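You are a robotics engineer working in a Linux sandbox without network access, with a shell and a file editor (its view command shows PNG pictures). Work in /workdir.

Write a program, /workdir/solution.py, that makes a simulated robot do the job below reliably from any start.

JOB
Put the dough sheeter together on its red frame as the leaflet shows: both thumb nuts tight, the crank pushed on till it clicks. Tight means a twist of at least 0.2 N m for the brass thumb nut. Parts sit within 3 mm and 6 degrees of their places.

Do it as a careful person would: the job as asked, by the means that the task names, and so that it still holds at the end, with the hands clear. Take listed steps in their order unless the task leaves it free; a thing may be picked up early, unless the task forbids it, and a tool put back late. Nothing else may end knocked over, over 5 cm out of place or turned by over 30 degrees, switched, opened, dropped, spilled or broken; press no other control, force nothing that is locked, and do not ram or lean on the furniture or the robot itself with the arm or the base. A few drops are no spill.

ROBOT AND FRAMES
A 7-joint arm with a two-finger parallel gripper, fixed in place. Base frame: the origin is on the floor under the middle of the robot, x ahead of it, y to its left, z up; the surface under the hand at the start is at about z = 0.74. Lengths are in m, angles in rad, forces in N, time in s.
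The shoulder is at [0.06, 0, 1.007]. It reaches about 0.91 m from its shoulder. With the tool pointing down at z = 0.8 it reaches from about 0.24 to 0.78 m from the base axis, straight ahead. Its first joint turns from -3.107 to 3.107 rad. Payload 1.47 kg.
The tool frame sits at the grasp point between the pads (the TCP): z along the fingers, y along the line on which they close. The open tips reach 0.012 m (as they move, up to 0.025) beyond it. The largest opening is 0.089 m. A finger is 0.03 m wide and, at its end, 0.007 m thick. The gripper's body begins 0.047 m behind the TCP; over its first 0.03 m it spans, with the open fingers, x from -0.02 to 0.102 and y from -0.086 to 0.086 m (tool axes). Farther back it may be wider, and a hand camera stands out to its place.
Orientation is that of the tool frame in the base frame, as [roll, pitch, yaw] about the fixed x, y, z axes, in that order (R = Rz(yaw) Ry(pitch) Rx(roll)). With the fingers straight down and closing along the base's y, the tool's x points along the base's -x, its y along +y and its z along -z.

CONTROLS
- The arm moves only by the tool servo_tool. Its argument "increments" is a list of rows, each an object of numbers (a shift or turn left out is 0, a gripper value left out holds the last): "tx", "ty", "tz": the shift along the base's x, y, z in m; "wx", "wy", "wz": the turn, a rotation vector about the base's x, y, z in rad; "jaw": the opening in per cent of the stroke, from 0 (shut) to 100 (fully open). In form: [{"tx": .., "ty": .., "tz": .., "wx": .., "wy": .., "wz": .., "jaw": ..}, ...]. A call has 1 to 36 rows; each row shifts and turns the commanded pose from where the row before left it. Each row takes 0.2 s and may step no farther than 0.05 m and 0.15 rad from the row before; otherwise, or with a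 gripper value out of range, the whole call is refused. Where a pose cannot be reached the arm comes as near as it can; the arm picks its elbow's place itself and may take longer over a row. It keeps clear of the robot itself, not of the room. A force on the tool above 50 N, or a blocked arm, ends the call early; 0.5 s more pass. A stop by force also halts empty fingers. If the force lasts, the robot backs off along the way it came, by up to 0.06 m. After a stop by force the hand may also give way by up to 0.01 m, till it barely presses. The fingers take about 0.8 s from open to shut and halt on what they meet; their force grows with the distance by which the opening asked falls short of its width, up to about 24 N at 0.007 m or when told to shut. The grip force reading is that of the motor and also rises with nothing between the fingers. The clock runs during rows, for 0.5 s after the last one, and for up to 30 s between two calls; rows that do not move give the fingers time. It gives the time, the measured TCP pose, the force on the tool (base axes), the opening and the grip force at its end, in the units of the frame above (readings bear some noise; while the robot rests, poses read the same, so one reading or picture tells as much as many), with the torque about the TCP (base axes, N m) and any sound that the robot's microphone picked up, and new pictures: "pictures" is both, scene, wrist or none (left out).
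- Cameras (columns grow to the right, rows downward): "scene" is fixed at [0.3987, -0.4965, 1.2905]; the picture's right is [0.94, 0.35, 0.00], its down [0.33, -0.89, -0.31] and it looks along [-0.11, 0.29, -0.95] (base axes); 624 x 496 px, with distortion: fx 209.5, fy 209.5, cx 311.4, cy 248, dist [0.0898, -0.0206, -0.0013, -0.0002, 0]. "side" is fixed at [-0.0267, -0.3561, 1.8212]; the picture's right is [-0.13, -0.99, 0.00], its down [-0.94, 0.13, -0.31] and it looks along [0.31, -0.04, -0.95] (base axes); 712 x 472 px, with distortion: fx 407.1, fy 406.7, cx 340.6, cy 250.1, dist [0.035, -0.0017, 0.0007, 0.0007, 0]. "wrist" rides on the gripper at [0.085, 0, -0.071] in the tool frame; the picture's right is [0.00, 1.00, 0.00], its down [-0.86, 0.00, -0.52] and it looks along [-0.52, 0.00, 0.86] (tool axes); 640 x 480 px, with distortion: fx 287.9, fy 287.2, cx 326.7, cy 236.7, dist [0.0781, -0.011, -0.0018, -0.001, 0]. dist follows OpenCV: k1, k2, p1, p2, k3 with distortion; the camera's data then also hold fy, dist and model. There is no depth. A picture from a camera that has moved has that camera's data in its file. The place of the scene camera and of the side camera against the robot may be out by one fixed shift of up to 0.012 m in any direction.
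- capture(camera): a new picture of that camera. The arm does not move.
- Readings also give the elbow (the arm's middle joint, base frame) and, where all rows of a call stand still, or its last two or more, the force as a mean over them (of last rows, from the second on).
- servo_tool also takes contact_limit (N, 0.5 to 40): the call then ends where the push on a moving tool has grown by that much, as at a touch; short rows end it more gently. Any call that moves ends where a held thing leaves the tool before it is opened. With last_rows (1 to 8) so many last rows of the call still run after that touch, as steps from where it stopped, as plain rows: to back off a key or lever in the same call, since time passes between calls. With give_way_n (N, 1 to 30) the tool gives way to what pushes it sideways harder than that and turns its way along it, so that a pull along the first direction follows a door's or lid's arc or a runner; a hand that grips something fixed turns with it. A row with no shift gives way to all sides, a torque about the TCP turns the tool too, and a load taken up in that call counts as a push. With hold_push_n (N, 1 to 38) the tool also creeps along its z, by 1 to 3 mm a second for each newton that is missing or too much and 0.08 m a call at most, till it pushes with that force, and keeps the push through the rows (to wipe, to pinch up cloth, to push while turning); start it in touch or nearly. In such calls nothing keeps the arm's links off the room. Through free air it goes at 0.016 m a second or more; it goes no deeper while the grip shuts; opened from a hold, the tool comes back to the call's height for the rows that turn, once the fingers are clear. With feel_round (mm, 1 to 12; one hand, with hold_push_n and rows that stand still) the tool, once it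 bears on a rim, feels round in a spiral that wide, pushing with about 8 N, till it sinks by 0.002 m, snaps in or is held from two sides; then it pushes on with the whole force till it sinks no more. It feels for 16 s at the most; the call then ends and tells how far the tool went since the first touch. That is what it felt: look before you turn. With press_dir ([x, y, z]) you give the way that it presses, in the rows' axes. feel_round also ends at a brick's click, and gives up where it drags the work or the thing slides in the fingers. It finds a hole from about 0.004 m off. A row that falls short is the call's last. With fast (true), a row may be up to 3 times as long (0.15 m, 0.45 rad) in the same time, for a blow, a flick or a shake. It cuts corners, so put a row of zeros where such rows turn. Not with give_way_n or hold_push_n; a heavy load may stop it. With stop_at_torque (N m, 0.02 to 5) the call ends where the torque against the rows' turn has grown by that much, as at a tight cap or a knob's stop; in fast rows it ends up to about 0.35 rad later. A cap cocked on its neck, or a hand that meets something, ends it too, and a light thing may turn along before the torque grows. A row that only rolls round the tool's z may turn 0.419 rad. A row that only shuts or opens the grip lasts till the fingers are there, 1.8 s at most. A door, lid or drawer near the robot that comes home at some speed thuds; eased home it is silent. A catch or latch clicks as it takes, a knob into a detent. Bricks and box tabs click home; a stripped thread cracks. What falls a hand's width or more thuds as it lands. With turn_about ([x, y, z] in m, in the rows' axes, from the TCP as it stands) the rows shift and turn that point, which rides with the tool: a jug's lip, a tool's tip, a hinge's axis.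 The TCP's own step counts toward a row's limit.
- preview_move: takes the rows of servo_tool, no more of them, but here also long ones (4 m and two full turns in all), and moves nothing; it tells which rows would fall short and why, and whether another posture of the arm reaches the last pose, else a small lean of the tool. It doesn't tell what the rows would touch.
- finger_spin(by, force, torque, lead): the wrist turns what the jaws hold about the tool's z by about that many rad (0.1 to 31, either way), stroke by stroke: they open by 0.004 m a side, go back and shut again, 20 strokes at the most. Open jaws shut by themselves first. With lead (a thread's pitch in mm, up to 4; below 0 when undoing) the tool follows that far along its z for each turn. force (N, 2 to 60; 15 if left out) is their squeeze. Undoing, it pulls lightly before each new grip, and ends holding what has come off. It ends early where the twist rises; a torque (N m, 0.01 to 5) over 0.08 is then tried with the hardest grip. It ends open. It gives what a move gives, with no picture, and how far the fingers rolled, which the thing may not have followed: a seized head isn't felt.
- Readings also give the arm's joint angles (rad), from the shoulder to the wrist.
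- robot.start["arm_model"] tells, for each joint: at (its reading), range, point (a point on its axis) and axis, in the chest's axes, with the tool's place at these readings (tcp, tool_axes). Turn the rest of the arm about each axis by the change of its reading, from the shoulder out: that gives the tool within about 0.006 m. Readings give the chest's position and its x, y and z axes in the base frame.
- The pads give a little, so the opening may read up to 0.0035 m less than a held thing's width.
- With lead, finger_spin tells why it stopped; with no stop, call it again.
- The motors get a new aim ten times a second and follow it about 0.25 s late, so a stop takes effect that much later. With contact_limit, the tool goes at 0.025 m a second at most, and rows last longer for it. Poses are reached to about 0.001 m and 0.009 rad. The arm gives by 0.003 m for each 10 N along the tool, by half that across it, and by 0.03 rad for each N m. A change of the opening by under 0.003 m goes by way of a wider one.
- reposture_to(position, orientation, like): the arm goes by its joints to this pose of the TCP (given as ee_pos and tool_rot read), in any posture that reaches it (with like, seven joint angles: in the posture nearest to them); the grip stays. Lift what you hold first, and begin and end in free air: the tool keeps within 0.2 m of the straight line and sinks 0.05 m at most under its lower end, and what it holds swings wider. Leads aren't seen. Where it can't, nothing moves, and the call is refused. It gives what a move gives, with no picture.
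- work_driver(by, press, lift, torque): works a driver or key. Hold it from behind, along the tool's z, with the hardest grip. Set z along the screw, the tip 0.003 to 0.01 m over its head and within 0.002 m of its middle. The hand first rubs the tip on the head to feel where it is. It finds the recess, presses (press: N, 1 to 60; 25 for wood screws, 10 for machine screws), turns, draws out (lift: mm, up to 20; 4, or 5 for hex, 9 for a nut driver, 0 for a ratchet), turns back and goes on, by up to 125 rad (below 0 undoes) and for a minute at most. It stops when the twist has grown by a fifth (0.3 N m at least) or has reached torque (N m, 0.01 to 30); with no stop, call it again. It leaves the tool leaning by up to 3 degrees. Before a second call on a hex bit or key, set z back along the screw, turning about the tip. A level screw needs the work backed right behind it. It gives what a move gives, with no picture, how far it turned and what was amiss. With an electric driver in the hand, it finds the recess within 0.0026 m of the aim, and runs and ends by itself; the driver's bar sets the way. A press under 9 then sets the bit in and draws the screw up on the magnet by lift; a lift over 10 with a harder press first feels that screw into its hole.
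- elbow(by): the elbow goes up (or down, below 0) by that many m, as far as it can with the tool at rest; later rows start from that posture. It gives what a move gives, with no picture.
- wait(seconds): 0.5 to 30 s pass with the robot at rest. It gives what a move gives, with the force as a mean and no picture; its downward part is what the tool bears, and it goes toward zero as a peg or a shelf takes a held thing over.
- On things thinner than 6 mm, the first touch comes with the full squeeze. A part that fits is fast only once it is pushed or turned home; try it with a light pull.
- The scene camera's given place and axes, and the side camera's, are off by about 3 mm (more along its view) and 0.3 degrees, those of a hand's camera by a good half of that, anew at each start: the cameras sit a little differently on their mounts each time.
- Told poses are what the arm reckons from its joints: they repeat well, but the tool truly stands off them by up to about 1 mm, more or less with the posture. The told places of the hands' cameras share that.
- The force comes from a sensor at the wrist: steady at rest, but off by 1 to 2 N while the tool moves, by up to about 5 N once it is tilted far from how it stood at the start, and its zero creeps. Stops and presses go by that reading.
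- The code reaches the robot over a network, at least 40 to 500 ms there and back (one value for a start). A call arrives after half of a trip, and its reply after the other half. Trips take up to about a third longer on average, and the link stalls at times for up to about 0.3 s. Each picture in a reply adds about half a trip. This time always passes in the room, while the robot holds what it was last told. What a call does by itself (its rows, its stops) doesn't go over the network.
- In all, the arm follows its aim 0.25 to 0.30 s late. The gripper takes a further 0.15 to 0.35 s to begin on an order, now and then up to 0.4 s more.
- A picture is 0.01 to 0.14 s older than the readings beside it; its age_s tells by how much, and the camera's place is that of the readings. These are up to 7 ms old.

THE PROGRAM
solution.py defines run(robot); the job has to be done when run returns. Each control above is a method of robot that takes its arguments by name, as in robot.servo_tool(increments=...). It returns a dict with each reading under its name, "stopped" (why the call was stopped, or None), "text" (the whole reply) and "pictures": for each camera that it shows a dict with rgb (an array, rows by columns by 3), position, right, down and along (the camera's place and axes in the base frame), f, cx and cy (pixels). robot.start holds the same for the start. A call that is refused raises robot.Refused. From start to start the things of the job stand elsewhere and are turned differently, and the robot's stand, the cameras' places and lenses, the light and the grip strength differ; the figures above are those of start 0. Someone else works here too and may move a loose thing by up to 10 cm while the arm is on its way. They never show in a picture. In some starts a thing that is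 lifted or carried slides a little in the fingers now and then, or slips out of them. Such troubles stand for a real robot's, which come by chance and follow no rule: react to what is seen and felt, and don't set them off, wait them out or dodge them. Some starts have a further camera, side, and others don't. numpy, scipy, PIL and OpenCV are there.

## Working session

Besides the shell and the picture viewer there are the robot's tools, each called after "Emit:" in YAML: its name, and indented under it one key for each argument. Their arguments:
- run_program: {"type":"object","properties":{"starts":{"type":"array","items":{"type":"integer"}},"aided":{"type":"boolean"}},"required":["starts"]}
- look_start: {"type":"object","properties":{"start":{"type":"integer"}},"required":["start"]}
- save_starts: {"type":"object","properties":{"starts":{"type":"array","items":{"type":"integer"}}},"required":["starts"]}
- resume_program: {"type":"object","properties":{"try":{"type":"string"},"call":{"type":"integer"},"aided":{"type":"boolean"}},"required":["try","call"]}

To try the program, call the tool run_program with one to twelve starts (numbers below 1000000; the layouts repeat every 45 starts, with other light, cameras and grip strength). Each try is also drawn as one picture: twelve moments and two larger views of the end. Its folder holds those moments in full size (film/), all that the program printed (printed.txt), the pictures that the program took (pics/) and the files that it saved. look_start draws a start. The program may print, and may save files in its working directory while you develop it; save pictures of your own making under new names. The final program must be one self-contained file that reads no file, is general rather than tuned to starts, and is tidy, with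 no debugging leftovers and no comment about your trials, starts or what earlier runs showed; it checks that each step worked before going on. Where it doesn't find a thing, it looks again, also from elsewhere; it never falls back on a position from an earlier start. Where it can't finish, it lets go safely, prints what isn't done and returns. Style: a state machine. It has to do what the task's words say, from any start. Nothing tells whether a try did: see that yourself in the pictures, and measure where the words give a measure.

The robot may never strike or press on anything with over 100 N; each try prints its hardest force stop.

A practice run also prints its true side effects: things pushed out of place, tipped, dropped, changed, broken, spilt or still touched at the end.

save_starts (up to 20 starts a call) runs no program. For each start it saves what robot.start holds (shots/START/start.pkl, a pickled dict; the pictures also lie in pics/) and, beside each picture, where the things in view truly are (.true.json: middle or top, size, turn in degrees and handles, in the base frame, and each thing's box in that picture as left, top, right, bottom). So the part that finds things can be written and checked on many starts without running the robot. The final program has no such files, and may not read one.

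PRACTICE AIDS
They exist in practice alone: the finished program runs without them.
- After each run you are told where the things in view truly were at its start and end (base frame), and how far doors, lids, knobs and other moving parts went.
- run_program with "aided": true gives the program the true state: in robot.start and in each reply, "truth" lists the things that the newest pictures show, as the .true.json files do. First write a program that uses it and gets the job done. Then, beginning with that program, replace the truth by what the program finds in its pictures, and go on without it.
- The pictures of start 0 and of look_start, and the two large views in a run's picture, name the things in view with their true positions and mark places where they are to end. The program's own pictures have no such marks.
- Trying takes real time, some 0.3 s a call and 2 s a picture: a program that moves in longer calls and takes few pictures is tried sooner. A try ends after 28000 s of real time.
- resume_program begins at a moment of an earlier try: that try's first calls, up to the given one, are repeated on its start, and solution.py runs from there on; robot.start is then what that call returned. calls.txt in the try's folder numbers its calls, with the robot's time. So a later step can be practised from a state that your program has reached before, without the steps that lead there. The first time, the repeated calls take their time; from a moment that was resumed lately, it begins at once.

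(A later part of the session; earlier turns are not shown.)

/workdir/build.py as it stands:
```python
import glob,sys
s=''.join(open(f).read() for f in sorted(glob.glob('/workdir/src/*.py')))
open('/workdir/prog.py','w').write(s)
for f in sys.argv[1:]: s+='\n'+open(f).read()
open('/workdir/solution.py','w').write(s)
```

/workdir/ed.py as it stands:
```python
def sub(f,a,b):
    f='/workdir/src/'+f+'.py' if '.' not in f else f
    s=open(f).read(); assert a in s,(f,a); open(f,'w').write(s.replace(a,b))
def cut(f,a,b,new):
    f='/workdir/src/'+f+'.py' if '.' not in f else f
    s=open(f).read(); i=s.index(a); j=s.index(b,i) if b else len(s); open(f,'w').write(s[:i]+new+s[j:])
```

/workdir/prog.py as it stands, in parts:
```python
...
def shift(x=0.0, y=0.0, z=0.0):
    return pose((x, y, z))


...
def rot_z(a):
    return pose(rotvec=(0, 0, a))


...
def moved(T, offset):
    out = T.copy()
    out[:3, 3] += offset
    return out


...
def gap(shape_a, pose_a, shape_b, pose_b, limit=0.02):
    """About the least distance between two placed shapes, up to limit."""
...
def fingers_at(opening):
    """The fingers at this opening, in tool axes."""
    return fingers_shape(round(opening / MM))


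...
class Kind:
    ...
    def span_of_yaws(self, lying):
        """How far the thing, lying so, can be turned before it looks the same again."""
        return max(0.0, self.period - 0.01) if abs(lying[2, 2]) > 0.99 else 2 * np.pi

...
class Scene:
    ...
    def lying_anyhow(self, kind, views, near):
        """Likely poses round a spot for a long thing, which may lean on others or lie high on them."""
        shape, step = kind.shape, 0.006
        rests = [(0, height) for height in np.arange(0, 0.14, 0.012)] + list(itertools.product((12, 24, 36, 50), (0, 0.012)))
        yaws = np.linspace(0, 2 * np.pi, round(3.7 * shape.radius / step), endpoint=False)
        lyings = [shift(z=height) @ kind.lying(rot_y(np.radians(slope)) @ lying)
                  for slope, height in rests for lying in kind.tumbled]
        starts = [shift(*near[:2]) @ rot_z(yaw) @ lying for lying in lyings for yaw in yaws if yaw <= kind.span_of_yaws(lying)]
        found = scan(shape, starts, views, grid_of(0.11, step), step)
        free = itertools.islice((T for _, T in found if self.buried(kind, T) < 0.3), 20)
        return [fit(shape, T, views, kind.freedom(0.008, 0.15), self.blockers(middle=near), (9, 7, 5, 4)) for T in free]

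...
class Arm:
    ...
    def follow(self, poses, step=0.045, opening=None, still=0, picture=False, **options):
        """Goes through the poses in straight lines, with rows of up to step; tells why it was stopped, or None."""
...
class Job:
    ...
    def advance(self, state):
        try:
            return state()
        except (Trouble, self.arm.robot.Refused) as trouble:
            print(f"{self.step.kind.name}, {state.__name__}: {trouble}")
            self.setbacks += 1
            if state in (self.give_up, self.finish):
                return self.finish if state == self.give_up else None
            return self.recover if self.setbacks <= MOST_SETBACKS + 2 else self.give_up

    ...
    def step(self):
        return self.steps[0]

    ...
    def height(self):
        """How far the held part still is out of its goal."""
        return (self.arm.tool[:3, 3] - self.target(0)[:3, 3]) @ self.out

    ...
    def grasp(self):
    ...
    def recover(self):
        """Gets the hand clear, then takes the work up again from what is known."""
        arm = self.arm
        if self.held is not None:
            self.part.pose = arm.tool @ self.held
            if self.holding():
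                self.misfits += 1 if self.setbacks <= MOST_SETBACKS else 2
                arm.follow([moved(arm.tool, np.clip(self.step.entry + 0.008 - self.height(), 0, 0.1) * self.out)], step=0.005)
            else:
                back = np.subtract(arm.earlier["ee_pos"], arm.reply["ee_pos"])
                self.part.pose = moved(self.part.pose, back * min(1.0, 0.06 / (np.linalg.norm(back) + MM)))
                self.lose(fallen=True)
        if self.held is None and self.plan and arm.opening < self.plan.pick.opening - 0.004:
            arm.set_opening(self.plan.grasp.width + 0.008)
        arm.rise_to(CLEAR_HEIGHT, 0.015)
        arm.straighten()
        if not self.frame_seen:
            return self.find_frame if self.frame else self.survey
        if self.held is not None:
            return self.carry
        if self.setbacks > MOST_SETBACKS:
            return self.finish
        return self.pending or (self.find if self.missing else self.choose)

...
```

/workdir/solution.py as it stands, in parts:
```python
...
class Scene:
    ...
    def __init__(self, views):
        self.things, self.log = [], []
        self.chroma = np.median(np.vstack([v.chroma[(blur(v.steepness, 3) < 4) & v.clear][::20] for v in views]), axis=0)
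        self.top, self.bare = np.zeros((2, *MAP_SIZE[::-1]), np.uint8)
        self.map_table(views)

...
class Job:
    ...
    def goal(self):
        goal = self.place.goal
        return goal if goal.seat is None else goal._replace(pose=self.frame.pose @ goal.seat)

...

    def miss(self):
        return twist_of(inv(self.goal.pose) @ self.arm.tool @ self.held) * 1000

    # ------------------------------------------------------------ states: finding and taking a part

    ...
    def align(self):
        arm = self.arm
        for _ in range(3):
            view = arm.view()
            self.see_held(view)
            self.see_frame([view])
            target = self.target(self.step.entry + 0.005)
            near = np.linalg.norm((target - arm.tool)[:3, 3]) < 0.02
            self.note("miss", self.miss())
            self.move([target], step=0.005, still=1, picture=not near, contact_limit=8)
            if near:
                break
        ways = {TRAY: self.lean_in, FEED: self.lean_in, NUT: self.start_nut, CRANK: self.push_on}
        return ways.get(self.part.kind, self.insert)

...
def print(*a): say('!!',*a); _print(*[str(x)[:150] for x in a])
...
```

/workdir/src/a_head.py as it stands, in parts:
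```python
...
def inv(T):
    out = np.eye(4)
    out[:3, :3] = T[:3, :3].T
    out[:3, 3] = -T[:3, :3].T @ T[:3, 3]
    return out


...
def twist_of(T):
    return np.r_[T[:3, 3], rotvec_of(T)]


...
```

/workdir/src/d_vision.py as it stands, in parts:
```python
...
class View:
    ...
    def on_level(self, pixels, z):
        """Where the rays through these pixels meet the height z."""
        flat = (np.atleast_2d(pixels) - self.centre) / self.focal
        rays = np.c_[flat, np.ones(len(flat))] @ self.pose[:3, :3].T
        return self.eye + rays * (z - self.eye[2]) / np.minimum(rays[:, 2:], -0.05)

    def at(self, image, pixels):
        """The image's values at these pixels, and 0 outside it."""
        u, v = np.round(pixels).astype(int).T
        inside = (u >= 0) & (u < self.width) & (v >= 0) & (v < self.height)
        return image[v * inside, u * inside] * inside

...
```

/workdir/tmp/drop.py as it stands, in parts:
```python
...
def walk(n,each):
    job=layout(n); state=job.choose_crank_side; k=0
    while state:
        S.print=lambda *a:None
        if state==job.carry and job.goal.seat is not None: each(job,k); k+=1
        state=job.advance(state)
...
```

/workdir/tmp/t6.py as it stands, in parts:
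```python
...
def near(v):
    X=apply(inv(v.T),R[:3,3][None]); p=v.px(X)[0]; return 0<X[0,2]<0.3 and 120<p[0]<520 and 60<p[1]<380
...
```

```bash
cd /workdir; cat > clean.py <<'E'
import glob,re,ast
s=''.join(open(f).read() for f in sorted(glob.glob('/workdir/src/*.py')))
s=re.sub(r'(?m)^ *self\.note\(.*\)\n','',s)
s=re.sub(r'(?m)^ *self\.log\.append\(.*\)\n','',s)
s=s.replace('self.things, self.log = [], []','self.things = []')
s=s.replace('''    def miss(self):
        return twist_of(inv(self.goal.pose) @ self.arm.tool @ self.held) * 1000

''','')
assert 'note(' not in s and '.log' not in s.replace('np.log','') and 'self.miss(' not in s
t=ast.parse(s)
loads={n.id for n in ast.walk(t) if isinstance(n,ast.Name) and isinstance(n.ctx,ast.Load)}|{n.attr for n in ast.walk(t) if isinstance(n,ast.Attribute) and isinstance(n.ctx,ast.Load)}
for n in ast.walk(t):
    if isinstance(n,(ast.FunctionDef,ast.ClassDef)) and n.name not in loads and not n.name.startswith('__'): print('unused def',n.name)
    if isinstance(n,ast.Attribute) and isinstance(n.ctx,ast.Store) and n.attr not in loads: print('unused attr',n.attr)
    if isinstance(n,ast.FunctionDef):
        L={m.id for m in ast.walk(n) if isinstance(m,ast.Name) and isinstance(m.ctx,ast.Load)}
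        for m in ast.walk(n):
            if isinstance(m,ast.Name) and isinstance(m.ctx,ast.Store) and m.id not in L and m.id!='_': print('unused local',n.name,m.id)
        for a in n.args.args:
            if a.arg not in L and a.arg!='self': print('unused arg',n.name,a.arg)
    if isinstance(n,(ast.Import,ast.ImportFrom)):
        for a in n.names:
            if (a.asname or a.name) not in loads: print('unused import',a.name)
for n in t.body:
    if isinstance(n,ast.Assign):
        for m in ast.walk(n):
            if isinstance(m,ast.Name) and isinstance(m.ctx,ast.Store) and m.id not in loads: print('unused global',m.id)
for i,l in enumerate(s.split('\n')):
    if len(l)>125: print('long',i+1,len(l),l.strip()[:60])
open('/workdir/solution.py','w').write(s); print(len(s.split('\n')),'lines')
E
python3 clean.py; cat src/a_head.py src/b_shape.py
```

```text
unused def on_level
long 863 127 starts = [shift(*near[:2]) @ rot_z(yaw) @ lying for lying in
long 1254 126 if any(gap(fingers_at(grasp.width), tool, other, place, 0.00
long 1335 126 if room[n] > 0.015 and 0.28 < away[n] < 0.68 and all(np.lina
long 2043 126 arm.follow([moved(arm.tool, np.clip(self.step.entry + 0.008 
2082 lines
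"""Assembles the dough sheeter on its red frame, in the order of the leaflet."""
import collections
import functools
import itertools
import operator

import cv2
import numpy as np
from scipy.spatial import ConvexHull
from scipy.spatial.transform import Rotation

MM = 0.001
TABLE_Z = 0.74
UP = np.array([0.0, 0.0, 1.0])
first = operator.itemgetter(0)


# ---------------------------------------------------------------- poses

def unit(v):
    v = np.asarray(v, float)
    return v / np.linalg.norm(v)


def wrap(angle, period=2 * np.pi):
    return (angle + period / 2) % period - period / 2


def pose(position=(0, 0, 0), rotvec=(0, 0, 0)):
    T = np.eye(4)
    T[:3, :3] = cv2.Rodrigues(np.asarray(rotvec, float))[0]
    T[:3, 3] = position
    return T


def shift(x=0.0, y=0.0, z=0.0):
    return pose((x, y, z))


def rot_x(a):
    return pose(rotvec=(a, 0, 0))


def rot_y(a):
    return pose(rotvec=(0, a, 0))


def rot_z(a):
    return pose(rotvec=(0, 0, a))


def inv(T):
    out = np.eye(4)
    out[:3, :3] = T[:3, :3].T
    out[:3, 3] = -T[:3, :3].T @ T[:3, 3]
    return out


def apply(T, points):
    return np.asarray(points, float) @ T[:3, :3].T + T[:3, 3]


def rotvec_of(T):
    return Rotation.from_matrix(T[:3, :3]).as_rotvec()


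def twist_of(T):
    return np.r_[T[:3, 3], rotvec_of(T)]


def heading(v):
    return float(np.arctan2(v[1], v[0]))


def adjoint(T):
    """Carries a small (shift, turn) from the axes of T into the outer axes."""
    A = np.zeros((6, 6))
    A[:3, :3] = A[3:, 3:] = T[:3, :3]
    A[:3, 3:] = np.cross(T[:3, 3], T[:3, :3].T).T
    return A


def moved(T, offset):
    out = T.copy()
    out[:3, 3] += offset
    return out


def swung(T, centre, angle):
    """The pose turned about the upright through a point."""
    return shift(*centre) @ rot_z(angle) @ moved(T, -centre)


# ---------------------------------------------------------------- solid models

def box(xs, ys, zs):
    return np.array(list(itertools.product(xs, ys, zs)), float)


def prism(outline, axis, ends):
    return np.array([np.insert(np.array(p, float), axis, e) for p in outline for e in ends])


def rod(axis, middle, profile, sides=28):
    """A turned solid; profile lists (place along the axis, radius)."""
    angles = np.arange(sides) * 2 * np.pi / sides
    ring = np.c_[np.cos(angles), np.sin(angles)]
    return np.vstack([np.insert(middle + r * ring, axis, at, axis=1) for at, r in profile])


def mirrored(solids, *signs):
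    return list(solids) + [s * np.array(signs) for s in solids]


class Shape:
    """A union of convex solids (corners in mm), with points along its edges."""

    def __init__(self, solids, spacing=2.0):
        self.solids = [np.asarray(s, float) * MM for s in solids]
        self.corners = np.vstack(self.solids)
        planes, edges, offset = [], [], 0
        for solid in self.solids:
            hull = ConvexHull(solid)
            planes.append(np.unique(hull.equations.round(6), axis=0))
            for face, others in enumerate(hull.neighbors):
                for k, other in enumerate(others):
                    a, b = hull.equations[face, :3], hull.equations[other, :3]
                    if other > face and a @ b < 0.99999:
                        i, j = np.delete(hull.simplices[face], k)
                        count = max(1, round(np.linalg.norm(solid[i] - solid[j]) / MM / spacing))
                        edges += [np.r_[offset + i, offset + j, (n + 0.5) / count, a, b, 0.5 / count]
                                  for n in range(count)]
            offset += len(solid)
        self.planes = np.vstack(planes)
        self.firsts = np.cumsum([0] + [len(p) for p in planes[:-1]])
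        edges = np.array(edges)
        start, end = self.corners[edges[:, 0].astype(int)], self.corners[edges[:, 1].astype(int)]
        points = start + (end - start) * edges[:, 2:3]
        tangents = (end - start) / np.linalg.norm(end - start, axis=1, keepdims=True)
        a, b = edges[:, 3:6], edges[:, 6:9]
        angles = (np.arange(24) + 0.5) * np.pi / 12
        filled = np.mean([self.depth(points + 2e-4 * (np.cos(t) * a + np.sin(t) * np.cross(tangents, a))) > -1e-6
                          for t in angles], axis=0)
        smooth = np.sum(a * b, axis=1) > 0.8
        keep = np.where(smooth, filled < 0.55, (np.abs(filled - 0.5) > 0.09) & (filled < 0.9))
        keep = np.random.default_rng(0).permutation(np.flatnonzero(keep))
        self.lengths = (2 * np.linalg.norm(end - start, axis=1) * edges[:, 9])[keep]
        self.points, self.tangents, self.smooth = points[keep], tangents[keep], smooth[keep]
        self.side_a, self.side_b = a[keep], b[keep]
        self.low, self.high = self.corners.min(0), self.corners.max(0)
        self.middle = (self.low + self.high) / 2
        self.radius = np.linalg.norm(self.corners - self.middle, axis=1).max()

    def depth(self, points):
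        """How deep each point lies in the shape; below 0 outside."""
        heights = self.planes[:, :3] @ points.T + self.planes[:, 3:]
        return -np.maximum.reduceat(heights, self.firsts).min(axis=0)

    def hides(self, points, eye, margin=-1e-4):
        """Which points the shape, grown by margin, hides from the eye."""
        heights = self.planes[:, :3] @ points.T + self.planes[:, 3:] - margin
        rates = self.planes[:, :3] @ (eye - points).T
        rates[np.abs(rates) < 1e-12] = 1e-12
        cuts = -heights / rates
        enter = np.maximum.reduceat(np.where(rates < 0, cuts, 0.0), self.firsts)
        leave = np.minimum.reduceat(np.where(rates > 0, cuts, 1.0), self.firsts)
        return (np.maximum(enter, 0) < np.minimum(leave, 1)).any(axis=0)

    def edges_seen(self, eye, most=900):
        """The indices of edge points that show from the eye."""
        rays = eye - self.points
        a, b = np.sum(rays * self.side_a, axis=1) > 0, np.sum(rays * self.side_b, axis=1) > 0
        index = np.flatnonzero(np.where(self.smooth, a != b, a | b))[:most]
        return index[~self.hides(self.points[index], eye)]

    def inner(self):
        """Points spread through the shape's volume."""
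        points = np.random.default_rng(0).uniform(self.low, self.high, (3000, 3))
        return points[self.depth(points) > 0][:60]

    def probes(self):
        """A thinned set of surface points, for clearance tests."""
        points = np.vstack([self.corners, self.points])
        return points[np.unique(np.round(points / 0.004), axis=0, return_index=True)[1]]


def gap(shape_a, pose_a, shape_b, pose_b, limit=0.02):
    """About the least distance between two placed shapes, up to limit."""
    between = inv(pose_b) @ pose_a
    if np.linalg.norm(apply(between, shape_a.middle) - shape_b.middle) > shape_a.radius + shape_b.radius + limit:
        return limit
    least = limit
    for mover, other, T in ((shape_a, shape_b, between), (shape_b, shape_a, inv(between))):
        points = apply(T, mover.probes)
        near = np.all((points > other.low - limit) & (points < other.high + limit), axis=1)
        if near.any():
            least = min(least, -other.depth(points[near]).max())
    return least


def lowest(shape, T):
    return apply(T, shape.corners)[:, 2].min()
```

```bash
cd /workdir; cat src/g_plan.py
```

```text
# ---------------------------------------------------------------- grasps and ways

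Grasp = collections.namedtuple("Grasp", "pose width cost")
Goal = collections.namedtuple("Goal", "pose cost seat", defaults=(0.0, None))
Reach = collections.namedtuple("Reach", "cost tool goal opening")
Plan = collections.namedtuple("Plan", "cost grasp pick place")

MOST_TILT = np.radians(66)
# How far a way rises over its lower end, and how far it draws in toward the robot.
DETOURS = ((0, 0), (0.03, 0), (0.06, 0), (0.1, 0), (0.14, 0), (0.06, 0.15), (0.12, 0.15), (0.18, 0), (0.18, 0.15),
           (0.24, 0.2))


def pinches(centre, turn, width, bites, slides=(0,), cost=0.0, tilts=range(-180, 180, 10)):
    """Grasps that close along the turned y at centre, from all round that line; lengths in mm.

    The tips reach past the centre by a bite. Earlier bites and short slides are preferred.
    """
    line = shift(*np.multiply(centre, MM)) @ turn
    return [Grasp(line @ shift(slide * MM) @ rot_y(tilt) @ DOWN @ side @ shift(z=bite * MM - fingertip(width * MM)),
                  width * MM, cost + 0.3 * rank + (slide / 25) ** 2)
            for rank, bite in enumerate(bites) for slide in slides for side in (np.eye(4), HALF_TURN)
            for tilt in np.radians(tilts)]


def roller_pinches(middle):
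    return [grasp for bites, slides, cost in (((10,), (0, -12, 12), 0), ((10,), (-26, 26), 1.5), ((4, 2), (0, -26, 26), 2))
            for grasp in pinches((middle, 0, 0), STRAIGHT, 30, bites, slides, cost, range(-60, 61, 10))]


GRASPS = {
    TRAY: pinches((0, 0, 9), STRAIGHT, 34.7, (5.5,), (0, -15, 15, -28, 28)),
    WHITE: pinches((0, 0, 10), ACROSS, 21.1, (6, 3, 0, -2), (0, -6, 6, -15, 15)),
    BLUE: pinches((0, 0, 15.75), ACROSS, 21.1, (3, -1, -4), (0, -6, 6)),
    DRIVE: roller_pinches(2),
    IDLER: roller_pinches(0),
    FEED: pinches((63.5, 0, 74), ACROSS, 3, (6,), (0, -6, 6)) + pinches((0, 0, 58), STRAIGHT, 53, (7,)),
    BRIDGE: pinches((0, 0, 19), STRAIGHT, 18, (8,), (0, -10, 10)) + pinches((0, 0, 19), STRAIGHT, 18, (2,), cost=2),
    NUT: pinches((0, 0, 11), STRAIGHT, 25.7, (7, 3, 0)),
    CRANK: pinches((18, 0, 21), STRAIGHT, 22, (7,)),
}
REGRASPS = {
    TRAY: pinches((40, 0, 9), STRAIGHT, 34.7, (6,)) + pinches((-40, 0, 9), STRAIGHT, 34.7, (6,))
    + pinches((40, 0, 9), ON_SIDE, 17.9, (8,)) + pinches((-40, 0, 9), ON_SIDE, 17.9, (8,))
    + pinches((0, 0, 9), STRAIGHT, 34.7, (1, -2), cost=1),
    WHITE: pinches((0, 0, 10), STRAIGHT, 33.8, (3, 0)) + pinches((0, 0, 10), ON_SIDE, 19.8, (3, 0)),
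    BLUE: pinches((0, 0, 15.75), STRAIGHT, 33.8, (3, 0)) + pinches((0, 0, 15.75), ON_SIDE, 31.3, (3, 0)),
    FEED: pinches((63.5, 15, 68), ACROSS, 3, (4,)) + pinches((63.5, -15, 68), ACROSS, 3, (4,))
    + pinches((63.5, 0, 22), ACROSS, 3, (4,)) + pinches((45, 0, 58), STRAIGHT, 53, (7,))
    + pinches((63.5, 0, 74), ACROSS, 3, (1,), (0, -14, 14), cost=1),
    BRIDGE: pinches((0, 0, 4), STRAIGHT, 63.8, (3,), (0, -45, 45), 0.5) + pinches((0, 0, 19), ACROSS, 68, (6, 0, -3)),
    NUT: pinches((0, 0, 8), ON_SIDE, 16.1, (4, 0)) + pinches((0, 0, 0.3), STRAIGHT, 25.7, (7,), tilts=(125,))
    + pinches((0, 0, 13), STRAIGHT, 25.7, (3.5,), tilts=(35,)) + pinches((0, 0, 15), STRAIGHT, 25.7, (5,), tilts=(55,)),
    CRANK: pinches((40.2, 0, 46), STRAIGHT, 18, (6,)) + pinches((40.2, 0, 46), ACROSS, 18, (5, 2))
    + pinches((20, 0, 12.7), ACROSS, 61, (4,)),
}
ROLLS = [rot_x(a) for a in np.radians([0, -12, 12, -24, 24, -34, 34])]
LOOK_ALIKES = {
    TRAY: [STRAIGHT, HALF_TURN], WHITE: [STRAIGHT, HALF_TURN], FEED: [STRAIGHT, HALF_TURN],
    BLUE: [flip @ turn for flip in (STRAIGHT, shift(z=0.0315) @ UPSIDE_DOWN) for turn in (STRAIGHT, HALF_TURN)],
    BRIDGE: [STRAIGHT, HALF_TURN], CRANK: [STRAIGHT], DRIVE: ROLLS,
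    IDLER: ROLLS + [HALF_TURN @ roll for roll in ROLLS], NUT: [rot_z(a) for a in np.arange(12) * np.pi / 6],
}


def tilt_of(tool):
    return np.arccos(np.clip(-tool[..., 2, 2], -1, 1))


def way_out(goal):
    """The direction from which a thing goes to its goal: from above, or along its axis where that lies level."""
    return goal.pose[:3, 2] if goal.seat is not None and abs(goal.seat[2, 2]) < 0.5 else UP


def before(tool, goal):
    """A tool pose that lies on the way to a goal."""
    if way_out(goal) is not UP:
        return moved(tool, 0.025 * way_out(goal))
    return moved(tool, max(0.08, 0 if goal.seat is None else TABLE_Z + 0.2 - tool[2, 3]) * UP)


class Planner:
    """Chooses grasps and ways that the arm reaches and that keep the hand clear."""

    def __init__(self, chain, scene):
        self.chain, self.scene = chain, scene
        self.spurned, self.squeeze = [], 0.0
        self.column = Shape([rod(2, (0, 0), [(0, 60), (400, 60)], 12), box((-200, 100), (-130, 130), (-40, 10))], 10)
        self.column_pose = shift(*chain.shoulder[:2], TABLE_Z)

    def obstacles(self, but=None):
        return self.scene.placed(but) + [(self.column, self.column_pose)]

    def posture_costs(self, tools, goals):
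        """How awkward each tool pose is for the arm; endless where it, or the way to it, is out of reach."""
        tools, on_frame = np.array(tools), goals[0].seat is not None
        both, reached = self.chain.solve([*tools, *map(before, tools, goals)])
        q, reached = both[:len(tools)], reached.reshape(2, -1).all(axis=0)
        bend = both[:, 3].reshape(2, -1).min(axis=0)
        wrist = tools[:, :3, 3] - 0.25 * tools[:, :3, 2] - self.chain.shoulder
        near = np.linalg.norm(wrist[:, :2], axis=1)
        cost = (3 * tilt_of(tools) ** 2 + 0.6 * (q[:, 6] / 2) ** 4 + ramp(-bend, -0.95, -0.72)
                + 4 * ramp(-near, -0.24, -0.08) + 0.5 * (q[:, 4] / 1.5) ** 2 + 3.3 * ramp(-q[:, 5], -0.7, -0.12))
        easy = (q[:, 5] > 0.35) & (np.abs(q[:, 4]) < 2.0) & (np.abs(q[:, 6]) < 2.7)
        return np.where(reached & (easy & (near > 0.16) | on_frame & (q[:, 3] > FOLDED)), cost, np.inf)

    def crowding(self, tools, opening, obstacles, least, floor, slack=0.0):
        """A cost for how near the hand comes to things at these poses; endless where it would touch."""
        cost = 0.0
        for shape, needed, wanted, height in ((fingers_at(opening), least, 0.005, floor), (HAND_BODY, 0.004, 0.016, 0.012)):
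            room = wanted
            for tool in tools:
                if lowest(shape, tool) < TABLE_Z + height - slack:
                    return np.inf
                for other, place in obstacles:
                    room = min(room, gap(shape, tool, other, place, wanted))
                    if room < needed - slack:
                        return np.inf
            cost += 1.5 * ((wanted - room) / (wanted - needed)) ** 2
        return cost

    def pick_cost(self, tool, grasp, part, others):
        """The cost of coming down round the part and closing on it alone, and the opening for that."""
        if any(gap(fingers_at(grasp.width), tool, other, place, 0.001) < 0.001 - self.squeeze / 3 for other, place in others):
            return np.inf, None
        way = [moved(tool, height * UP) for height in (0, 0.015, 0.04, 0.08)]
        spares = [(0.016, 0), (0.008, 0.7)] + [(0.004, 1.2)] * (self.squeeze > 0)
        return min((self.crowding(way, grasp.width + spare, others + [part], 0.0015 - self.squeeze, 0.0025) + cost,
                    grasp.width + spare) for spare, cost in spares)

    def place_cost(self, tool, goal, grasp, obstacles, slack=0.0):
        """The cost of letting go and drawing back, and the opening for that."""
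        way = [moved(tool, length * way_out(goal)) for length in (0, 0.015, 0.04)]
        return min((self.crowding(way, grasp.width + spare, obstacles, 0.0005, 0.0, slack) + cost, grasp.width + spare)
                   for spare, cost in ((0.014, 0), (0.008, 0.3), (0.004, 0.8)))

    def reaches(self, grasps, goals, slack=0.0):
        """For each grasp, the (cost, tool, goal) that the arm reaches with the part at a goal, cheapest first."""
        places, table = np.array([goal.pose for goal in goals]), [[] for _ in grasps]
        options = []
        for n, grasp in enumerate(grasps):
            tools = places @ grasp.pose
            corners = np.vstack([fingers_at(grasp.width).corners, HAND_BODY.corners])
            heights = (tools[:, 2, :3] @ corners.T).min(axis=1) + tools[:, 2, 3] - TABLE_Z
            options += [(n, tools[k], goals[k]) for k in np.flatnonzero((tilt_of(tools) < MOST_TILT) & (heights > -slack))]
        costs = self.posture_costs([o[1] for o in options], [o[2] for o in options]) if options else []
        for (n, tool, goal), cost in zip(options, costs):
            if np.isfinite(cost):
                table[n].append((cost + goal.cost, tool, goal))
        return [sorted(row, key=first) for row in table]

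    def cheapest(self, row, judge, budget):
        best = Reach(budget, None, None, None)
        for cost, tool, goal in row:
            if cost < best.cost:
                extra, opening = judge(tool, goal)
                if cost + extra < best.cost:
                    best = Reach(cost + extra, tool, goal, opening)
        return best

    def placing(self, thing, grasp, goals, slack=0.0, others=None):
        """The best reach to one of the goals with the thing held so, or None."""
        others = others or self.obstacles(thing)
        row = self.reaches([grasp], goals, slack)[0]
        place = self.cheapest(row, lambda tool, goal: self.place_cost(tool, goal, grasp, others, slack), np.inf)
        return place if place.goal else None

    def transfer(self, thing, start, goals, budget=np.inf):
        """The best plan to take the thing from the pose start to one of the goals, or None."""
        kind, others = thing.kind, self.obstacles(thing)
        grasps = GRASPS[kind] + (REGRASPS.get(kind, []) if goals[0].seat is None else [])
        picks = self.reaches(grasps, [Goal(start @ turn) for turn in LOOK_ALIKES[kind]])
        usable = [n for n, row in enumerate(picks) if row]
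        places = dict(zip(usable, self.reaches([grasps[n] for n in usable], goals)))
        floors = {n: grasps[n].cost + picks[n][0][0] + places[n][0][0] for n in usable if places[n]}
        best = None
        for n in sorted(floors, key=floors.get):
            grasp = grasps[n]
            if floors[n] >= budget:
                break
            cost = grasp.cost + sum(1.5 for other in self.spurned if other is grasp)
            pick = self.cheapest(picks[n], lambda tool, goal: self.pick_cost(tool, grasp, (kind.shape, goal.pose), others),
                                 budget - cost - places[n][0][0])
            if pick.goal is None:
                continue
            place = self.cheapest(places[n], lambda tool, goal: self.place_cost(tool, goal, grasp, others),
                                  budget - cost - pick.cost)
            if place.goal:
                budget = cost + pick.cost + place.cost
                best = Plan(budget, grasp, pick, place)
        return best

    def free_spots(self, thing):
        """Spots of the table in easy reach, those with the most room round them first."""
        inland = cv2.distanceTransform(self.scene.top, cv2.DIST_L2, 5) * MAP_CELL
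        bare = cv2.distanceTransform(self.scene.bare, cv2.DIST_L2, 5) * MAP_CELL
        rows, columns = np.nonzero((np.minimum(inland - 0.04, bare - 0.005) > thing.shape.radius)[::6, ::6])
        spots = np.c_[MAP_CORNER + np.c_[columns, rows] * 6 * MAP_CELL, np.full(len(rows), TABLE_Z + 0.01)]
        away = np.linalg.norm((spots - self.chain.shoulder)[:, :2], axis=1)
        room = np.min([np.linalg.norm((spots[:, None] - apply(t.pose, t.shape.probes[::3]))[..., :2], axis=2).min(axis=1)
                       for t in self.scene.things if t is not thing], axis=0) - thing.shape.radius
        merit = np.minimum(room, 0.1) - 0.3 * np.abs(away - 0.47) - 0.05 * np.linalg.norm(spots - thing.middle, axis=1)
        chosen = []
        for n in np.argsort(-merit):
            if room[n] > 0.015 and 0.28 < away[n] < 0.68 and all(np.linalg.norm(spots[n] - other) > 0.09 for other in chosen):
                chosen.append(spots[n])
        return chosen[:4]

    def stages(self, kind, spot, turns=(STRAIGHT,)):
        """Goals for setting a thing down at a spot."""
        return [Goal(shift(*spot[:2]) @ rot_z(yaw) @ lying @ turn, 0.0 if lying is kind.tumbled[0] else 1.0)
                for lying in kind.tumbled for turn in turns
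                for yaw in np.arange(0, kind.span_of_yaws(lying) + 0.001, np.pi / 4)]

    def staging(self, thing, goals):
        """A plan to set the thing down where it is fewer moves from a goal, or None."""
        kind = thing.kind
        for most_moves in (1, 3):
            for spot in self.free_spots(thing):
                waiting, onward = self.stages(kind, spot), goals
                for _ in range(most_moves):
                    plans = [self.transfer(thing, stage.pose, onward) for stage in waiting]
                    onward = [Goal(stage.pose @ turn, stage.cost + plan.cost)
                              for stage, plan in zip(waiting, plans) if plan for turn in LOOK_ALIKES[kind]]
                    waiting = [stage for stage, plan in zip(waiting, plans) if not plan]
                    if not onward:
                        break
                    plan = self.transfer(thing, thing.pose, onward)
                    if plan:
                        return plan
        return None

    def best_plan(self, things, goals):
        """The best (thing, plan) to take one of the things to a goal, or else to a spot from which it gets there."""
        best = things[0], None
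        for thing in things:
            plan = self.transfer(thing, thing.pose, goals, best[1].cost if best[1] else np.inf)
            best = (thing, plan) if plan else best
        plans = [] if best[1] else [(thing, self.staging(thing, goals)) for thing in things]
        return min([item for item in plans if item[1]], key=lambda item: item[1].cost, default=best)

    def clear(self, tools, shapes, obstacles, room):
        """Whether the shapes (each with its pose in tool axes) keep this room at all the tool poses."""
        return all(lowest(shape, tool @ held) > TABLE_Z + room
                   and all(gap(shape, tool @ held, other, place, room) >= room for other, place in obstacles)
                   for tool in tools for shape, held in shapes)

    def route(self, start, target, shapes, obstacles):
        """Poses from start up, across and to the target or a point above it, clear of all things; or None."""
        for room, (rise, pull) in itertools.product((0.018, 0.007), DETOURS):
            level = min(start[2, 3], target[2, 3]) + rise
            if rise >= 0.1:
                level = max(level, start[2, 3], target[2, 3])
            ends = [moved(T, max(0, level - T[2, 3]) * UP) for T in (start, target)]
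            inner = [moved(T, pull * unit((self.chain.shoulder - T[:3, 3]) * [1, 1, 0])) for T in ends
                     if pull and np.linalg.norm((self.chain.shoulder - T[:3, 3])[:2]) > 0.33 + pull]
            postures = self.chain.solve([ends[0]] + inner + [ends[1]])[0]
            path = [postures[:1]]
            for a, b in zip(postures, postures[1:]):
                tools = self.chain.forward(np.linspace(a, b, 30))[0]
                length = np.linalg.norm(np.diff(tools[:, :3, 3], axis=0), axis=1).sum()
                turn = sum(np.linalg.norm(rotvec_of(inv(p) @ q)) for p, q in zip(tools, tools[1:]))
                path.append(np.linspace(a, b, 2 + int(max(length / 0.037, turn / 0.13)))[1:])
            tools = self.chain.forward(np.vstack(path))[0]
            if self.clear(np.roll(tools, len(tools) // 2, axis=0), shapes, obstacles, room):
                return list(tools)
        return None

    def lowered(self, tools, start, target, shapes, obstacles):
        """The same way, only as high as things demand, so that what slips from the fingers does not fall far."""
        floor, heights = min(start[2, 3], target[2, 3]), []
        for tool in tools:
            lower = moved(tool, -0.015 * UP)
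            while lower[2, 3] > floor and self.clear([lower], shapes, obstacles, 0.025):
                lower = moved(lower, -0.015 * UP)
            heights.append(lower[2, 3] + 0.015)
        heights = [start[2, 3], *heights, target[2, 3]]
        way = [moved(tool, (max(heights[n:n + 3]) - tool[2, 3]) * UP) for n, tool in enumerate(tools)]
        postures, reached = self.chain.solve(way)
        return way if reached.all() and np.abs(np.diff(postures, axis=0)).max(initial=0) < 0.7 else tools
```

```bash
cd /workdir; grep -n "on_level" -A7 src/d_vision.py; python3 - <<'E'
from ed import *
sub('e_scene','''        starts = [shift(*near[:2]) @ rot_z(yaw) @ lying for lying in lyings for yaw in yaws if yaw <= kind.span_of_yaws(lying)]
''','''        starts = [shift(*near[:2]) @ rot_z(yaw) @ lying
                  for lying in lyings for yaw in yaws if yaw <= kind.span_of_yaws(lying)]
''')
sub('g_plan','''        if any(gap(fingers_at(grasp.width), tool, other, place, 0.001) < 0.001 - self.squeeze / 3 for other, place in others):
''','''        closed = fingers_at(grasp.width)
        if any(gap(closed, tool, other, place, 0.001) < 0.001 - self.squeeze / 3 for other, place in others):
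''')
sub('g_plan','''            if room[n] > 0.015 and 0.28 < away[n] < 0.68 and all(np.linalg.norm(spots[n] - other) > 0.09 for other in chosen):
''','''            apart = all(np.linalg.norm(spots[n] - other) > 0.09 for other in chosen)
            if apart and room[n] > 0.015 and 0.28 < away[n] < 0.68:
''')
sub('h_job','''                arm.follow([moved(arm.tool, np.clip(self.step.entry + 0.008 - self.height(), 0, 0.1) * self.out)], step=0.005)
''','''                length = np.clip(self.step.entry + 0.008 - self.height(), 0, 0.1)
                arm.follow([moved(arm.tool, length * self.out)], step=0.005)
''')
sub('h_job','''except (Trouble, self.arm.robot.Refused) as trouble:''','''except (Trouble, self.arm.robot.Refused, ValueError, IndexError) as trouble:''')
E
cat src/d_vision.py
```

```text
65:    def on_level(self, pixels, z):
66-        """Where the rays through these pixels meet the height z."""
67-        flat = (np.atleast_2d(pixels) - self.centre) / self.focal
68-        rays = np.c_[flat, np.ones(len(flat))] @ self.pose[:3, :3].T
69-        return self.eye + rays * (z - self.eye[2]) / np.minimum(rays[:, 2:], -0.05)
70-
71-    def at(self, image, pixels):
72-        """The image's values at these pixels, and 0 outside it."""


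# ---------------------------------------------------------------- pictures

Outline = collections.namedtuple("Outline", "index pixels normals weights share")
Support = collections.namedtuple("Support", "rating share amount")

EDGE_BY_CHANCE = 30
MAP_CORNER, MAP_CELL, MAP_SIZE = np.array([-0.5, -1.05]), 0.003, (540, 700)


@functools.cache
def undistortion(lens, size):
    fx, fy, cx, cy = lens[:4]
    K = np.array([[fx, 0, cx], [0, fy, cy], [0, 0, 1]])
    return cv2.initUndistortRectifyMap(K, np.array(lens[4:]), None, K, size, cv2.CV_32F)


def blur(image, sigma):
    return cv2.GaussianBlur(image, (0, 0), sigma)


def disc(radius):
    return cv2.getStructuringElement(cv2.MORPH_ELLIPSE, (2 * radius + 1, 2 * radius + 1))


def ramp(values, low, high):
    return np.clip((values - low) / (high - low), 0, 1)


class View:
    """A picture of the hand camera, freed of distortion, with the camera's pose."""

    def __init__(self, picture, camera_error, tool, opening):
        lens = (picture["f"], picture["fy"], picture["cx"], picture["cy"], *np.ravel(picture["dist"]).tolist())
        self.height, self.width = picture["rgb"].shape[:2]
        columns, rows = undistortion(lens, (self.width, self.height))
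        self.focal, self.centre = np.array(lens[:2]), np.array(lens[2:4])
        self.image = blur(cv2.remap(picture["rgb"].astype(np.float32), columns, rows, cv2.INTER_CUBIC), 0.5)
        inside = (columns > 1) & (columns < self.width - 2) & (rows > 1) & (rows < 0.92 * self.height)
        self.usable = cv2.erode(inside.astype(np.uint8), disc(3), borderValue=0) > 0
        self.told = pose(picture["position"])
        self.told[:3, :3] = Rotation.from_matrix(
            np.array([picture["right"], picture["down"], picture["along"]]).T).as_matrix()
        self.pose = self.told @ camera_error
        self.tool, self.hand = tool, fingers_at(opening)
        self.tints, self.widened = {}, {}

    @property
    def eye(self):
        return self.pose[:3, 3]

    def pixels(self, points):
        local = apply(inv(self.pose), points)
        return local[..., :2] / np.maximum(local[..., 2:], 0.005) * self.focal + self.centre

    def cells(self, points, offsets):
        """The column and row of each point under each offset, held to the picture's border."""
        x, y, z = (apply(inv(self.pose), points).T.astype(np.float32)[:, None, :]
                   + (offsets @ self.pose[:3, :3]).T.astype(np.float32)[:, :, None])
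        z = np.maximum(z, 0.005)
        return [np.clip(c / z * np.float32(self.focal[k]) + np.float32(self.centre[k] + 0.5), 0, size - 1).astype(int)
                for k, (c, size) in enumerate(((x, self.width), (y, self.height)))]

    def on_level(self, pixels, z):
        """Where the rays through these pixels meet the height z."""
        flat = (np.atleast_2d(pixels) - self.centre) / self.focal
        rays = np.c_[flat, np.ones(len(flat))] @ self.pose[:3, :3].T
        return self.eye + rays * (z - self.eye[2]) / np.minimum(rays[:, 2:], -0.05)

    def at(self, image, pixels):
        """The image's values at these pixels, and 0 outside it."""
        u, v = np.round(pixels).astype(int).T
        inside = (u >= 0) & (u < self.width) & (v >= 0) & (v < self.height)
        return image[v * inside, u * inside] * inside

    def covers(self, point, radius):
        """Whether a good part of a ball round the point shows."""
        ring = point + 0.6 * radius * np.array([[0, 0, 0], [1, 0, 0], [-1, 0, 0], [0, 1, 0], [0, -1, 0]])
        return self.at(self.clear, self.pixels(ring)).sum() >= 2

    def silhouette(self, shape, T, grow=0):
        mask = np.zeros((self.height, self.width), np.uint8)
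        for solid in shape.solids:
            points = apply(T, solid)
            if apply(inv(self.pose), points)[:, 2].min() > 0.005:
                cv2.fillConvexPoly(mask, cv2.convexHull(self.pixels(points).round().astype(np.int32)), 1)
        return cv2.dilate(mask, disc(grow)) > 0

    def clear(self):
        """The pixels that the hand does not cover."""
        return self.usable & ~self.silhouette(self.hand, self.tool, 4)

    def slopes(self):
        smooth = blur(self.image, 0.5)
        return [cv2.Sobel(smooth, cv2.CV_32F, dx, 1 - dx, scale=1 / 8) for dx in (1, 0)]

    def steepness(self):
        return np.sqrt(sum(slope ** 2 for slope in self.slopes()).sum(axis=2))

    def edge_maps(self):
        """For each of twelve directions, how well each pixel passes for an edge across it, in per cent."""
        gx, gy = self.slopes()
        xx, xy, yy = ((a * b).sum(axis=2) for a, b in ((gx, gx), (gx, gy), (gy, gy)))
        maps = []
        for angle in np.arange(12) * np.pi / 12:
            c, s = np.float32(np.cos(angle)), np.float32(np.sin(angle))
            square = np.maximum(c * c * xx + 2 * c * s * xy + s * s * yy, 0)
            across, along = np.sqrt(square), np.sqrt(np.maximum(xx + yy - square, 0))
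            line = cv2.line(np.zeros((3, 3), np.uint8), (round(1 - c), round(1 - s)), (round(1 + c), round(1 + s)), 1)
            crest = across / (cv2.dilate(across, line) + 1e-3)
            straight = ramp(across / (across + along + 1e-3), 0.55, 0.75)
            maps.append((100 * ramp(across, 2.5, 9) * straight * ramp(crest, 0.45, 0.9) + 0.5).astype(np.uint8))
        return np.array(maps)

    def evidence(self, grow):
        """The edge maps, widened: above 0 for an edge, below 0 for none, 0 where nothing shows."""
        if grow not in self.widened:
            kernel = np.ones((grow + 1, grow + 1), np.uint8)
            maps = np.array([cv2.dilate(m, kernel) for m in self.edge_maps], np.int8)
            self.widened = dict(list(self.widened.items())[-1:]) | {grow: (maps - EDGE_BY_CHANCE) * self.clear}
        return self.widened[grow]

    def chroma(self):
        logs = np.log(np.maximum(blur(self.image, 0.8), 0) + 4)
        return logs[..., [0, 2]] - logs[..., [1]]

    def dark(self):
        brightness = self.image.max(axis=2)
        return cv2.dilate((brightness < 0.3 * np.median(brightness)).astype(np.float32), disc(2))

    def tint(self, name, table_chroma):
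        """How well each pixel goes with a colour, judged against that of the table."""
        if name not in self.tints:
            red, blue = np.moveaxis(self.chroma - table_chroma, 2, 0)
            if name == "red":
                fit_ = ramp(red, 0.45, 0.6) * ramp(blue, -0.25, -0.15)
            elif name == "blue":
                fit_ = ramp(blue - red, 0.4, 0.6) * ramp(blue, 0.2, 0.3)
            elif name == "yellow":
                fit_ = ramp(-blue, 0.4, 0.55)
            elif name == "brown":
                fit_ = ramp(red, 0.12, 0.2) * ramp(-blue, 0.05, 0.12) * ramp(blue, -0.6, -0.45)
            elif name == "green":
                fit_ = ramp(-red, 0.25, 0.4) * ramp(-blue, -0.25, -0.15)
            elif name == "bare":
                fit_ = (blur(np.hypot(red, blue), 1.5) < 0.06) & (blur(self.steepness, 1.5) < 5.5)
            else:
                busy = cv2.morphologyEx((self.steepness > 9).astype(np.float32), cv2.MORPH_CLOSE, disc(3))
                fit_ = np.maximum(busy, ramp(blur(np.hypot(red, blue), 1.0), 0.05, 0.1))
            self.tints[name] = (fit_ * self.clear).astype(np.float16)
        return self.tints[name].astype(np.float32)

    def from_above(self, image, z):
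        """The image laid on the height z, in the cells of the table's map."""
        seen = inv(self.pose) @ shift(*MAP_CORNER, z)
        K = np.array([[self.focal[0], 0, self.centre[0]], [0, self.focal[1], self.centre[1]], [0, 0, 1]])
        H = K @ np.c_[seen[:3, :2] * MAP_CELL, seen[:3, 3]]
        flat = cv2.warpPerspective(image.astype(np.float32), H, MAP_SIZE, flags=cv2.WARP_INVERSE_MAP | 1)
        return flat * (np.add.outer(H[2, 1] * np.arange(MAP_SIZE[1]), H[2, 0] * np.arange(MAP_SIZE[0])) > -H[2, 2])

    def outline(self, shape, T, blockers=(), most=900):
        """The shape's edge points that show in the picture."""
        index = shape.edges_seen(apply(inv(T), self.eye), most)
        points = apply(T, shape.points[index])
        pixels = self.pixels(points)
        keep = self.at(self.usable, pixels) & ((points - self.eye) @ self.pose[:3, 2] > 0.03)
        for other, place, margin in [(self.hand, self.tool, 0.0015)] + [(s, P, -2e-4) for s, P in blockers]:
            if keep.any():
                keep[keep] = ~other.hides(apply(inv(place), points[keep]), apply(inv(place), self.eye), margin)
        share = keep.sum() / max(len(keep), 1)
        index, points, pixels = index[keep], points[keep], pixels[keep]
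        along = self.pixels(points + shape.lengths[index, None] * shape.tangents[index] @ T[:3, :3].T) - pixels
        lengths = np.linalg.norm(along, axis=1) + 1e-9
        return Outline(index, pixels, along[:, ::-1] * [1, -1] / lengths[:, None], np.minimum(lengths / 4, 1), share)

    def nearest_edges(self, pixels, normals, reach):
        """How far along each normal the picture's nearest edge lies, and how strong it is."""
        steps = np.arange(-reach - 1.5, reach + 1.51, 0.5)
        line = pixels[:, None] + normals[:, None] * steps[None, :, None]
        profile = 0
        for aside in (-1.5, 0, 1.5):
            spots = (line + aside * (normals[:, ::-1] * [-1, 1])[:, None]).astype(np.float32)
            profile = profile + cv2.remap(self.image, spots[..., 0], spots[..., 1], cv2.INTER_CUBIC) / 3
        slope, steps = np.linalg.norm(profile[:, 2:] - profile[:, :-2], axis=2), steps[2:-2]
        before, here, after = slope[:, :-2], slope[:, 1:-1], slope[:, 2:]
        merit = (here >= np.maximum(before, after)) * np.minimum(here, 25) * np.exp(-(steps / reach) ** 2)
        pick = np.arange(len(pixels)), merit.argmax(axis=1)
        a, b, c = before[pick], here[pick], after[pick]
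        offsets = steps[pick[1]] + np.clip(0.25 * (a - c) / np.minimum(a - 2 * b + c, -1e-6), -0.5, 0.5)
        return offsets, b * (merit[pick] > 0)

    def equations(self, shape, T, blockers, reach):
        """The normal equations for a small (shift, turn) of T in its own axes."""
        index, pixels, normals, weights, _ = self.outline(shape, T, blockers)
        if len(index) == 0:
            return np.zeros((6, 6)), np.zeros(6)
        offsets, strengths = self.nearest_edges(pixels, normals, reach)
        weights = weights * ramp(strengths, 3, 13) / (1 + (offsets / (0.35 * reach)) ** 2)
        seen = inv(self.pose) @ T
        local = apply(seen, shape.points[index])
        flat = normals * self.focal / local[:, 2:]
        pull = np.c_[flat, -np.sum(flat * local[:, :2], axis=1) / local[:, 2]] @ seen[:3, :3]
        J = np.c_[pull, np.cross(shape.points[index], pull)]
        return J.T @ (J * weights[:, None]), J.T @ (weights * offsets)

    def support(self, shape, T, blockers=()):
        """How far above chance the picture bears out the edges that show, their share of all, and their amount."""
        _, pixels, normals, weights, share = self.outline(shape, T, blockers)
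        if len(pixels) < 8:
            return Support(0.0, 0.0, 0.0)
        offsets, _ = self.nearest_edges(pixels, normals, 2)
        u, v = np.round(pixels + normals * np.clip(offsets, -0.8, 0.8)[:, None]).astype(int).T
        found = np.average(self.edge_maps[direction_bins(normals), v, u], weights=weights)
        return Support((float(found) - EDGE_BY_CHANCE) / 100, share, weights.sum())


def direction_bins(normals):
    return np.round(np.arctan2(normals[:, 1], normals[:, 0]) * 12 / np.pi).astype(int) % 12


def spread(shifts, turns, axes=np.eye(4)):
    """Prior weights for a pose that is unsure by these shifts and turns; axes is that pose in their frame."""
    carry = adjoint(axes)
    return carry.T @ np.diag(np.r_[np.broadcast_to(shifts, 3), np.broadcast_to(turns, 3)] ** -2.0) @ carry


def level_freedom(T):
    """Prior weights for a thing that can only slide and turn on a level surface."""
    return spread((0.01, 0.01, 1e-4), (1e-3, 1e-3, 0.3), moved(T, -T[:3, 3]))


def fit(shape, start, views, prior, blockers=(), reaches=(3, 2, 2, 1.5, 1.5)):
    """The pose near start at which the shape's edges lie on those in the pictures."""
    T = start
    for reach in reaches:
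        H, g = prior.copy(), -prior @ twist_of(inv(start) @ T)
        for view in views:
            dH, dg = view.equations(shape, T, blockers, reach)
            H, g = H + dH, g + dg
        step = np.linalg.solve(H, g)
        T = T @ pose(step[:3], step[3:])
    return T


def backing(shape, T, views, blockers=()):
    """The support of several pictures taken together."""
    rating, share, amount = np.array([view.support(shape, T, blockers) for view in views]).T
    return Support(rating @ amount / max(amount.sum(), 1e-6), share.max(), amount.sum())


def calibrate(shape, start, views):
    """Fits the camera's offset on its mount together with one thing's pose; gives both."""
    views = [view for view in views if view.covers(apply(start, shape.middle), shape.radius)]
    starts = [start @ rot_z(yaw) for yaw in np.linspace(-0.016, 0.016, 5)]
    seen = [fit(shape, scan(shape, starts, [view], grid_of(0.009, 0.001), 0.001)[0][1], [view],
                spread(0.004, (0.004, 0.004, 0.05))) for view in views]
    T, error = start, np.eye(4)
    prior = np.zeros((12, 12))
    prior[:6, :6], prior[6:, 6:] = level_freedom(start), spread((0.002, 0.002, 0.005), 0.004)
    for reach in (2, 3, 3, 2, 2, 1.5, 1.5):
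        H, g = prior.copy(), -prior @ np.r_[twist_of(inv(start) @ T), twist_of(error)]
        for view, place in zip(views, seen):
            view.pose = view.told @ error
            dH, dg = view.equations(shape, place, (), reach)
            dg = dg + dH @ twist_of(inv(T) @ place)
            carry = -adjoint(inv(T) @ view.pose)
            slack = dH @ carry @ np.linalg.inv(carry.T @ dH @ carry + spread(0.0004, 0.001)) @ carry.T
            both = np.c_[np.eye(6), carry]
            H, g = H + both.T @ (dH - slack @ dH) @ both, g + both.T @ (dg - slack @ dg)
        step = np.linalg.solve(H, g)
        T, error = T @ pose(step[:3], step[3:6]), error @ pose(step[6:9], step[9:])
        seen = [T] * len(views)
    return T, error


def grid_of(span, step, axes=((1, 0, 0), (0, 1, 0))):
    """Offsets that fill a disc in the plane of two axes."""
    line = np.arange(-round(span / step), round(span / step) + 1) * step
    return np.array([(a, b) for a in line for b in line if np.hypot(a, b) <= span + step / 2]) @ np.array(axes)


def scan(shape, starts, views, grid, step, tints=None, blockers=()):
    """Tries each start under each offset of the grid; gives each one's best (score, pose), best first."""
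    found = []
    for T in starts:
        edges, colour, shown = np.zeros((3, len(grid)))
        for n, view in enumerate(views):
            index = shape.edges_seen(apply(inv(T), view.eye), 220)
            if blockers:
                index = view.outline(shape, T, blockers, 400)[0]
            if len(index) < 8:
                continue
            points = apply(T, shape.points[index])
            along = view.pixels(points + 1e-4 * shape.tangents[index] @ T[:3, :3].T) - view.pixels(points)
            distance = np.median(np.linalg.norm(points - view.eye, axis=1))
            maps = view.evidence(int(np.clip(round(step * view.focal[0] / distance), 1, 12)))
            u, v = view.cells(points, grid)
            edges += maps[direction_bins(along[:, ::-1] * [1, -1]), v, u].mean(axis=1) / 100
            shown += view.clear[v, u].mean(axis=1)
            if tints:
                u, v = view.cells(apply(T, shape.inner[:30]), grid)
                colour += ((tints[n][v, u] - 0.5) * view.clear[v, u]).mean(axis=1)
        scores = (edges + 0.4 * colour) / (shown + 0.3)
        found.append((scores.max(), moved(T, grid[scores.argmax()])))
    return sorted(found, key=first, reverse=True)
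```

```bash
cd /workdir; python3 - <<'E'
from ed import *
cut('d_vision','    def on_level(self, pixels, z):','    def at(self, image, pixels):','')
E
sed -n 55,72p src/d_vision.py; python3 build.py; cd tmp; (OMP_NUM_THREADS=1 timeout 300 python3 dry.py 0 2>&1 | tail -5); cd ..; python3 clean.py; python3 -c "import solution; print(solution.run)"
```

```text
        return local[..., :2] / np.maximum(local[..., 2:], 0.005) * self.focal + self.centre

    def cells(self, points, offsets):
        """The column and row of each point under each offset, held to the picture's border."""
        x, y, z = (apply(inv(self.pose), points).T.astype(np.float32)[:, None, :]
                   + (offsets @ self.pose[:3, :3]).T.astype(np.float32)[:, :, None])
        z = np.maximum(z, 0.005)
        return [np.clip(c / z * np.float32(self.focal[k]) + np.float32(self.centre[k] + 0.5), 0, size - 1).astype(int)
                for k, (c, size) in enumerate(((x, self.width), (y, self.height)))]

    def at(self, image, pixels):
        """The image's values at these pixels, and 0 outside it."""
        u, v = np.round(pixels).astype(int).T
        inside = (u >= 0) & (u < self.width) & (v >= 0) & (v < self.height)
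        return image[v * inside, u * inside] * inside

    def covers(self, point, radius):
        """Whether a good part of a ball round the point shows."""
0 18 cru3.3/0/0 whi1.5/0/0 whi1.9/0/0 lon1.7/10/10 blu0.7/10/10 blu2.0/10/10 sho0.1/0/0 whi2.4/20/20 whi2.5/0/0 fee0.8/0/0 fee1.0/0/0 top2.5/10/10 thu0.2/10/10 thu0.4/10/10 cra4.8/40/50 !the sheeter is put together short 0 60s
2080 lines
<function run at 0x7f3a5769aca0>
```

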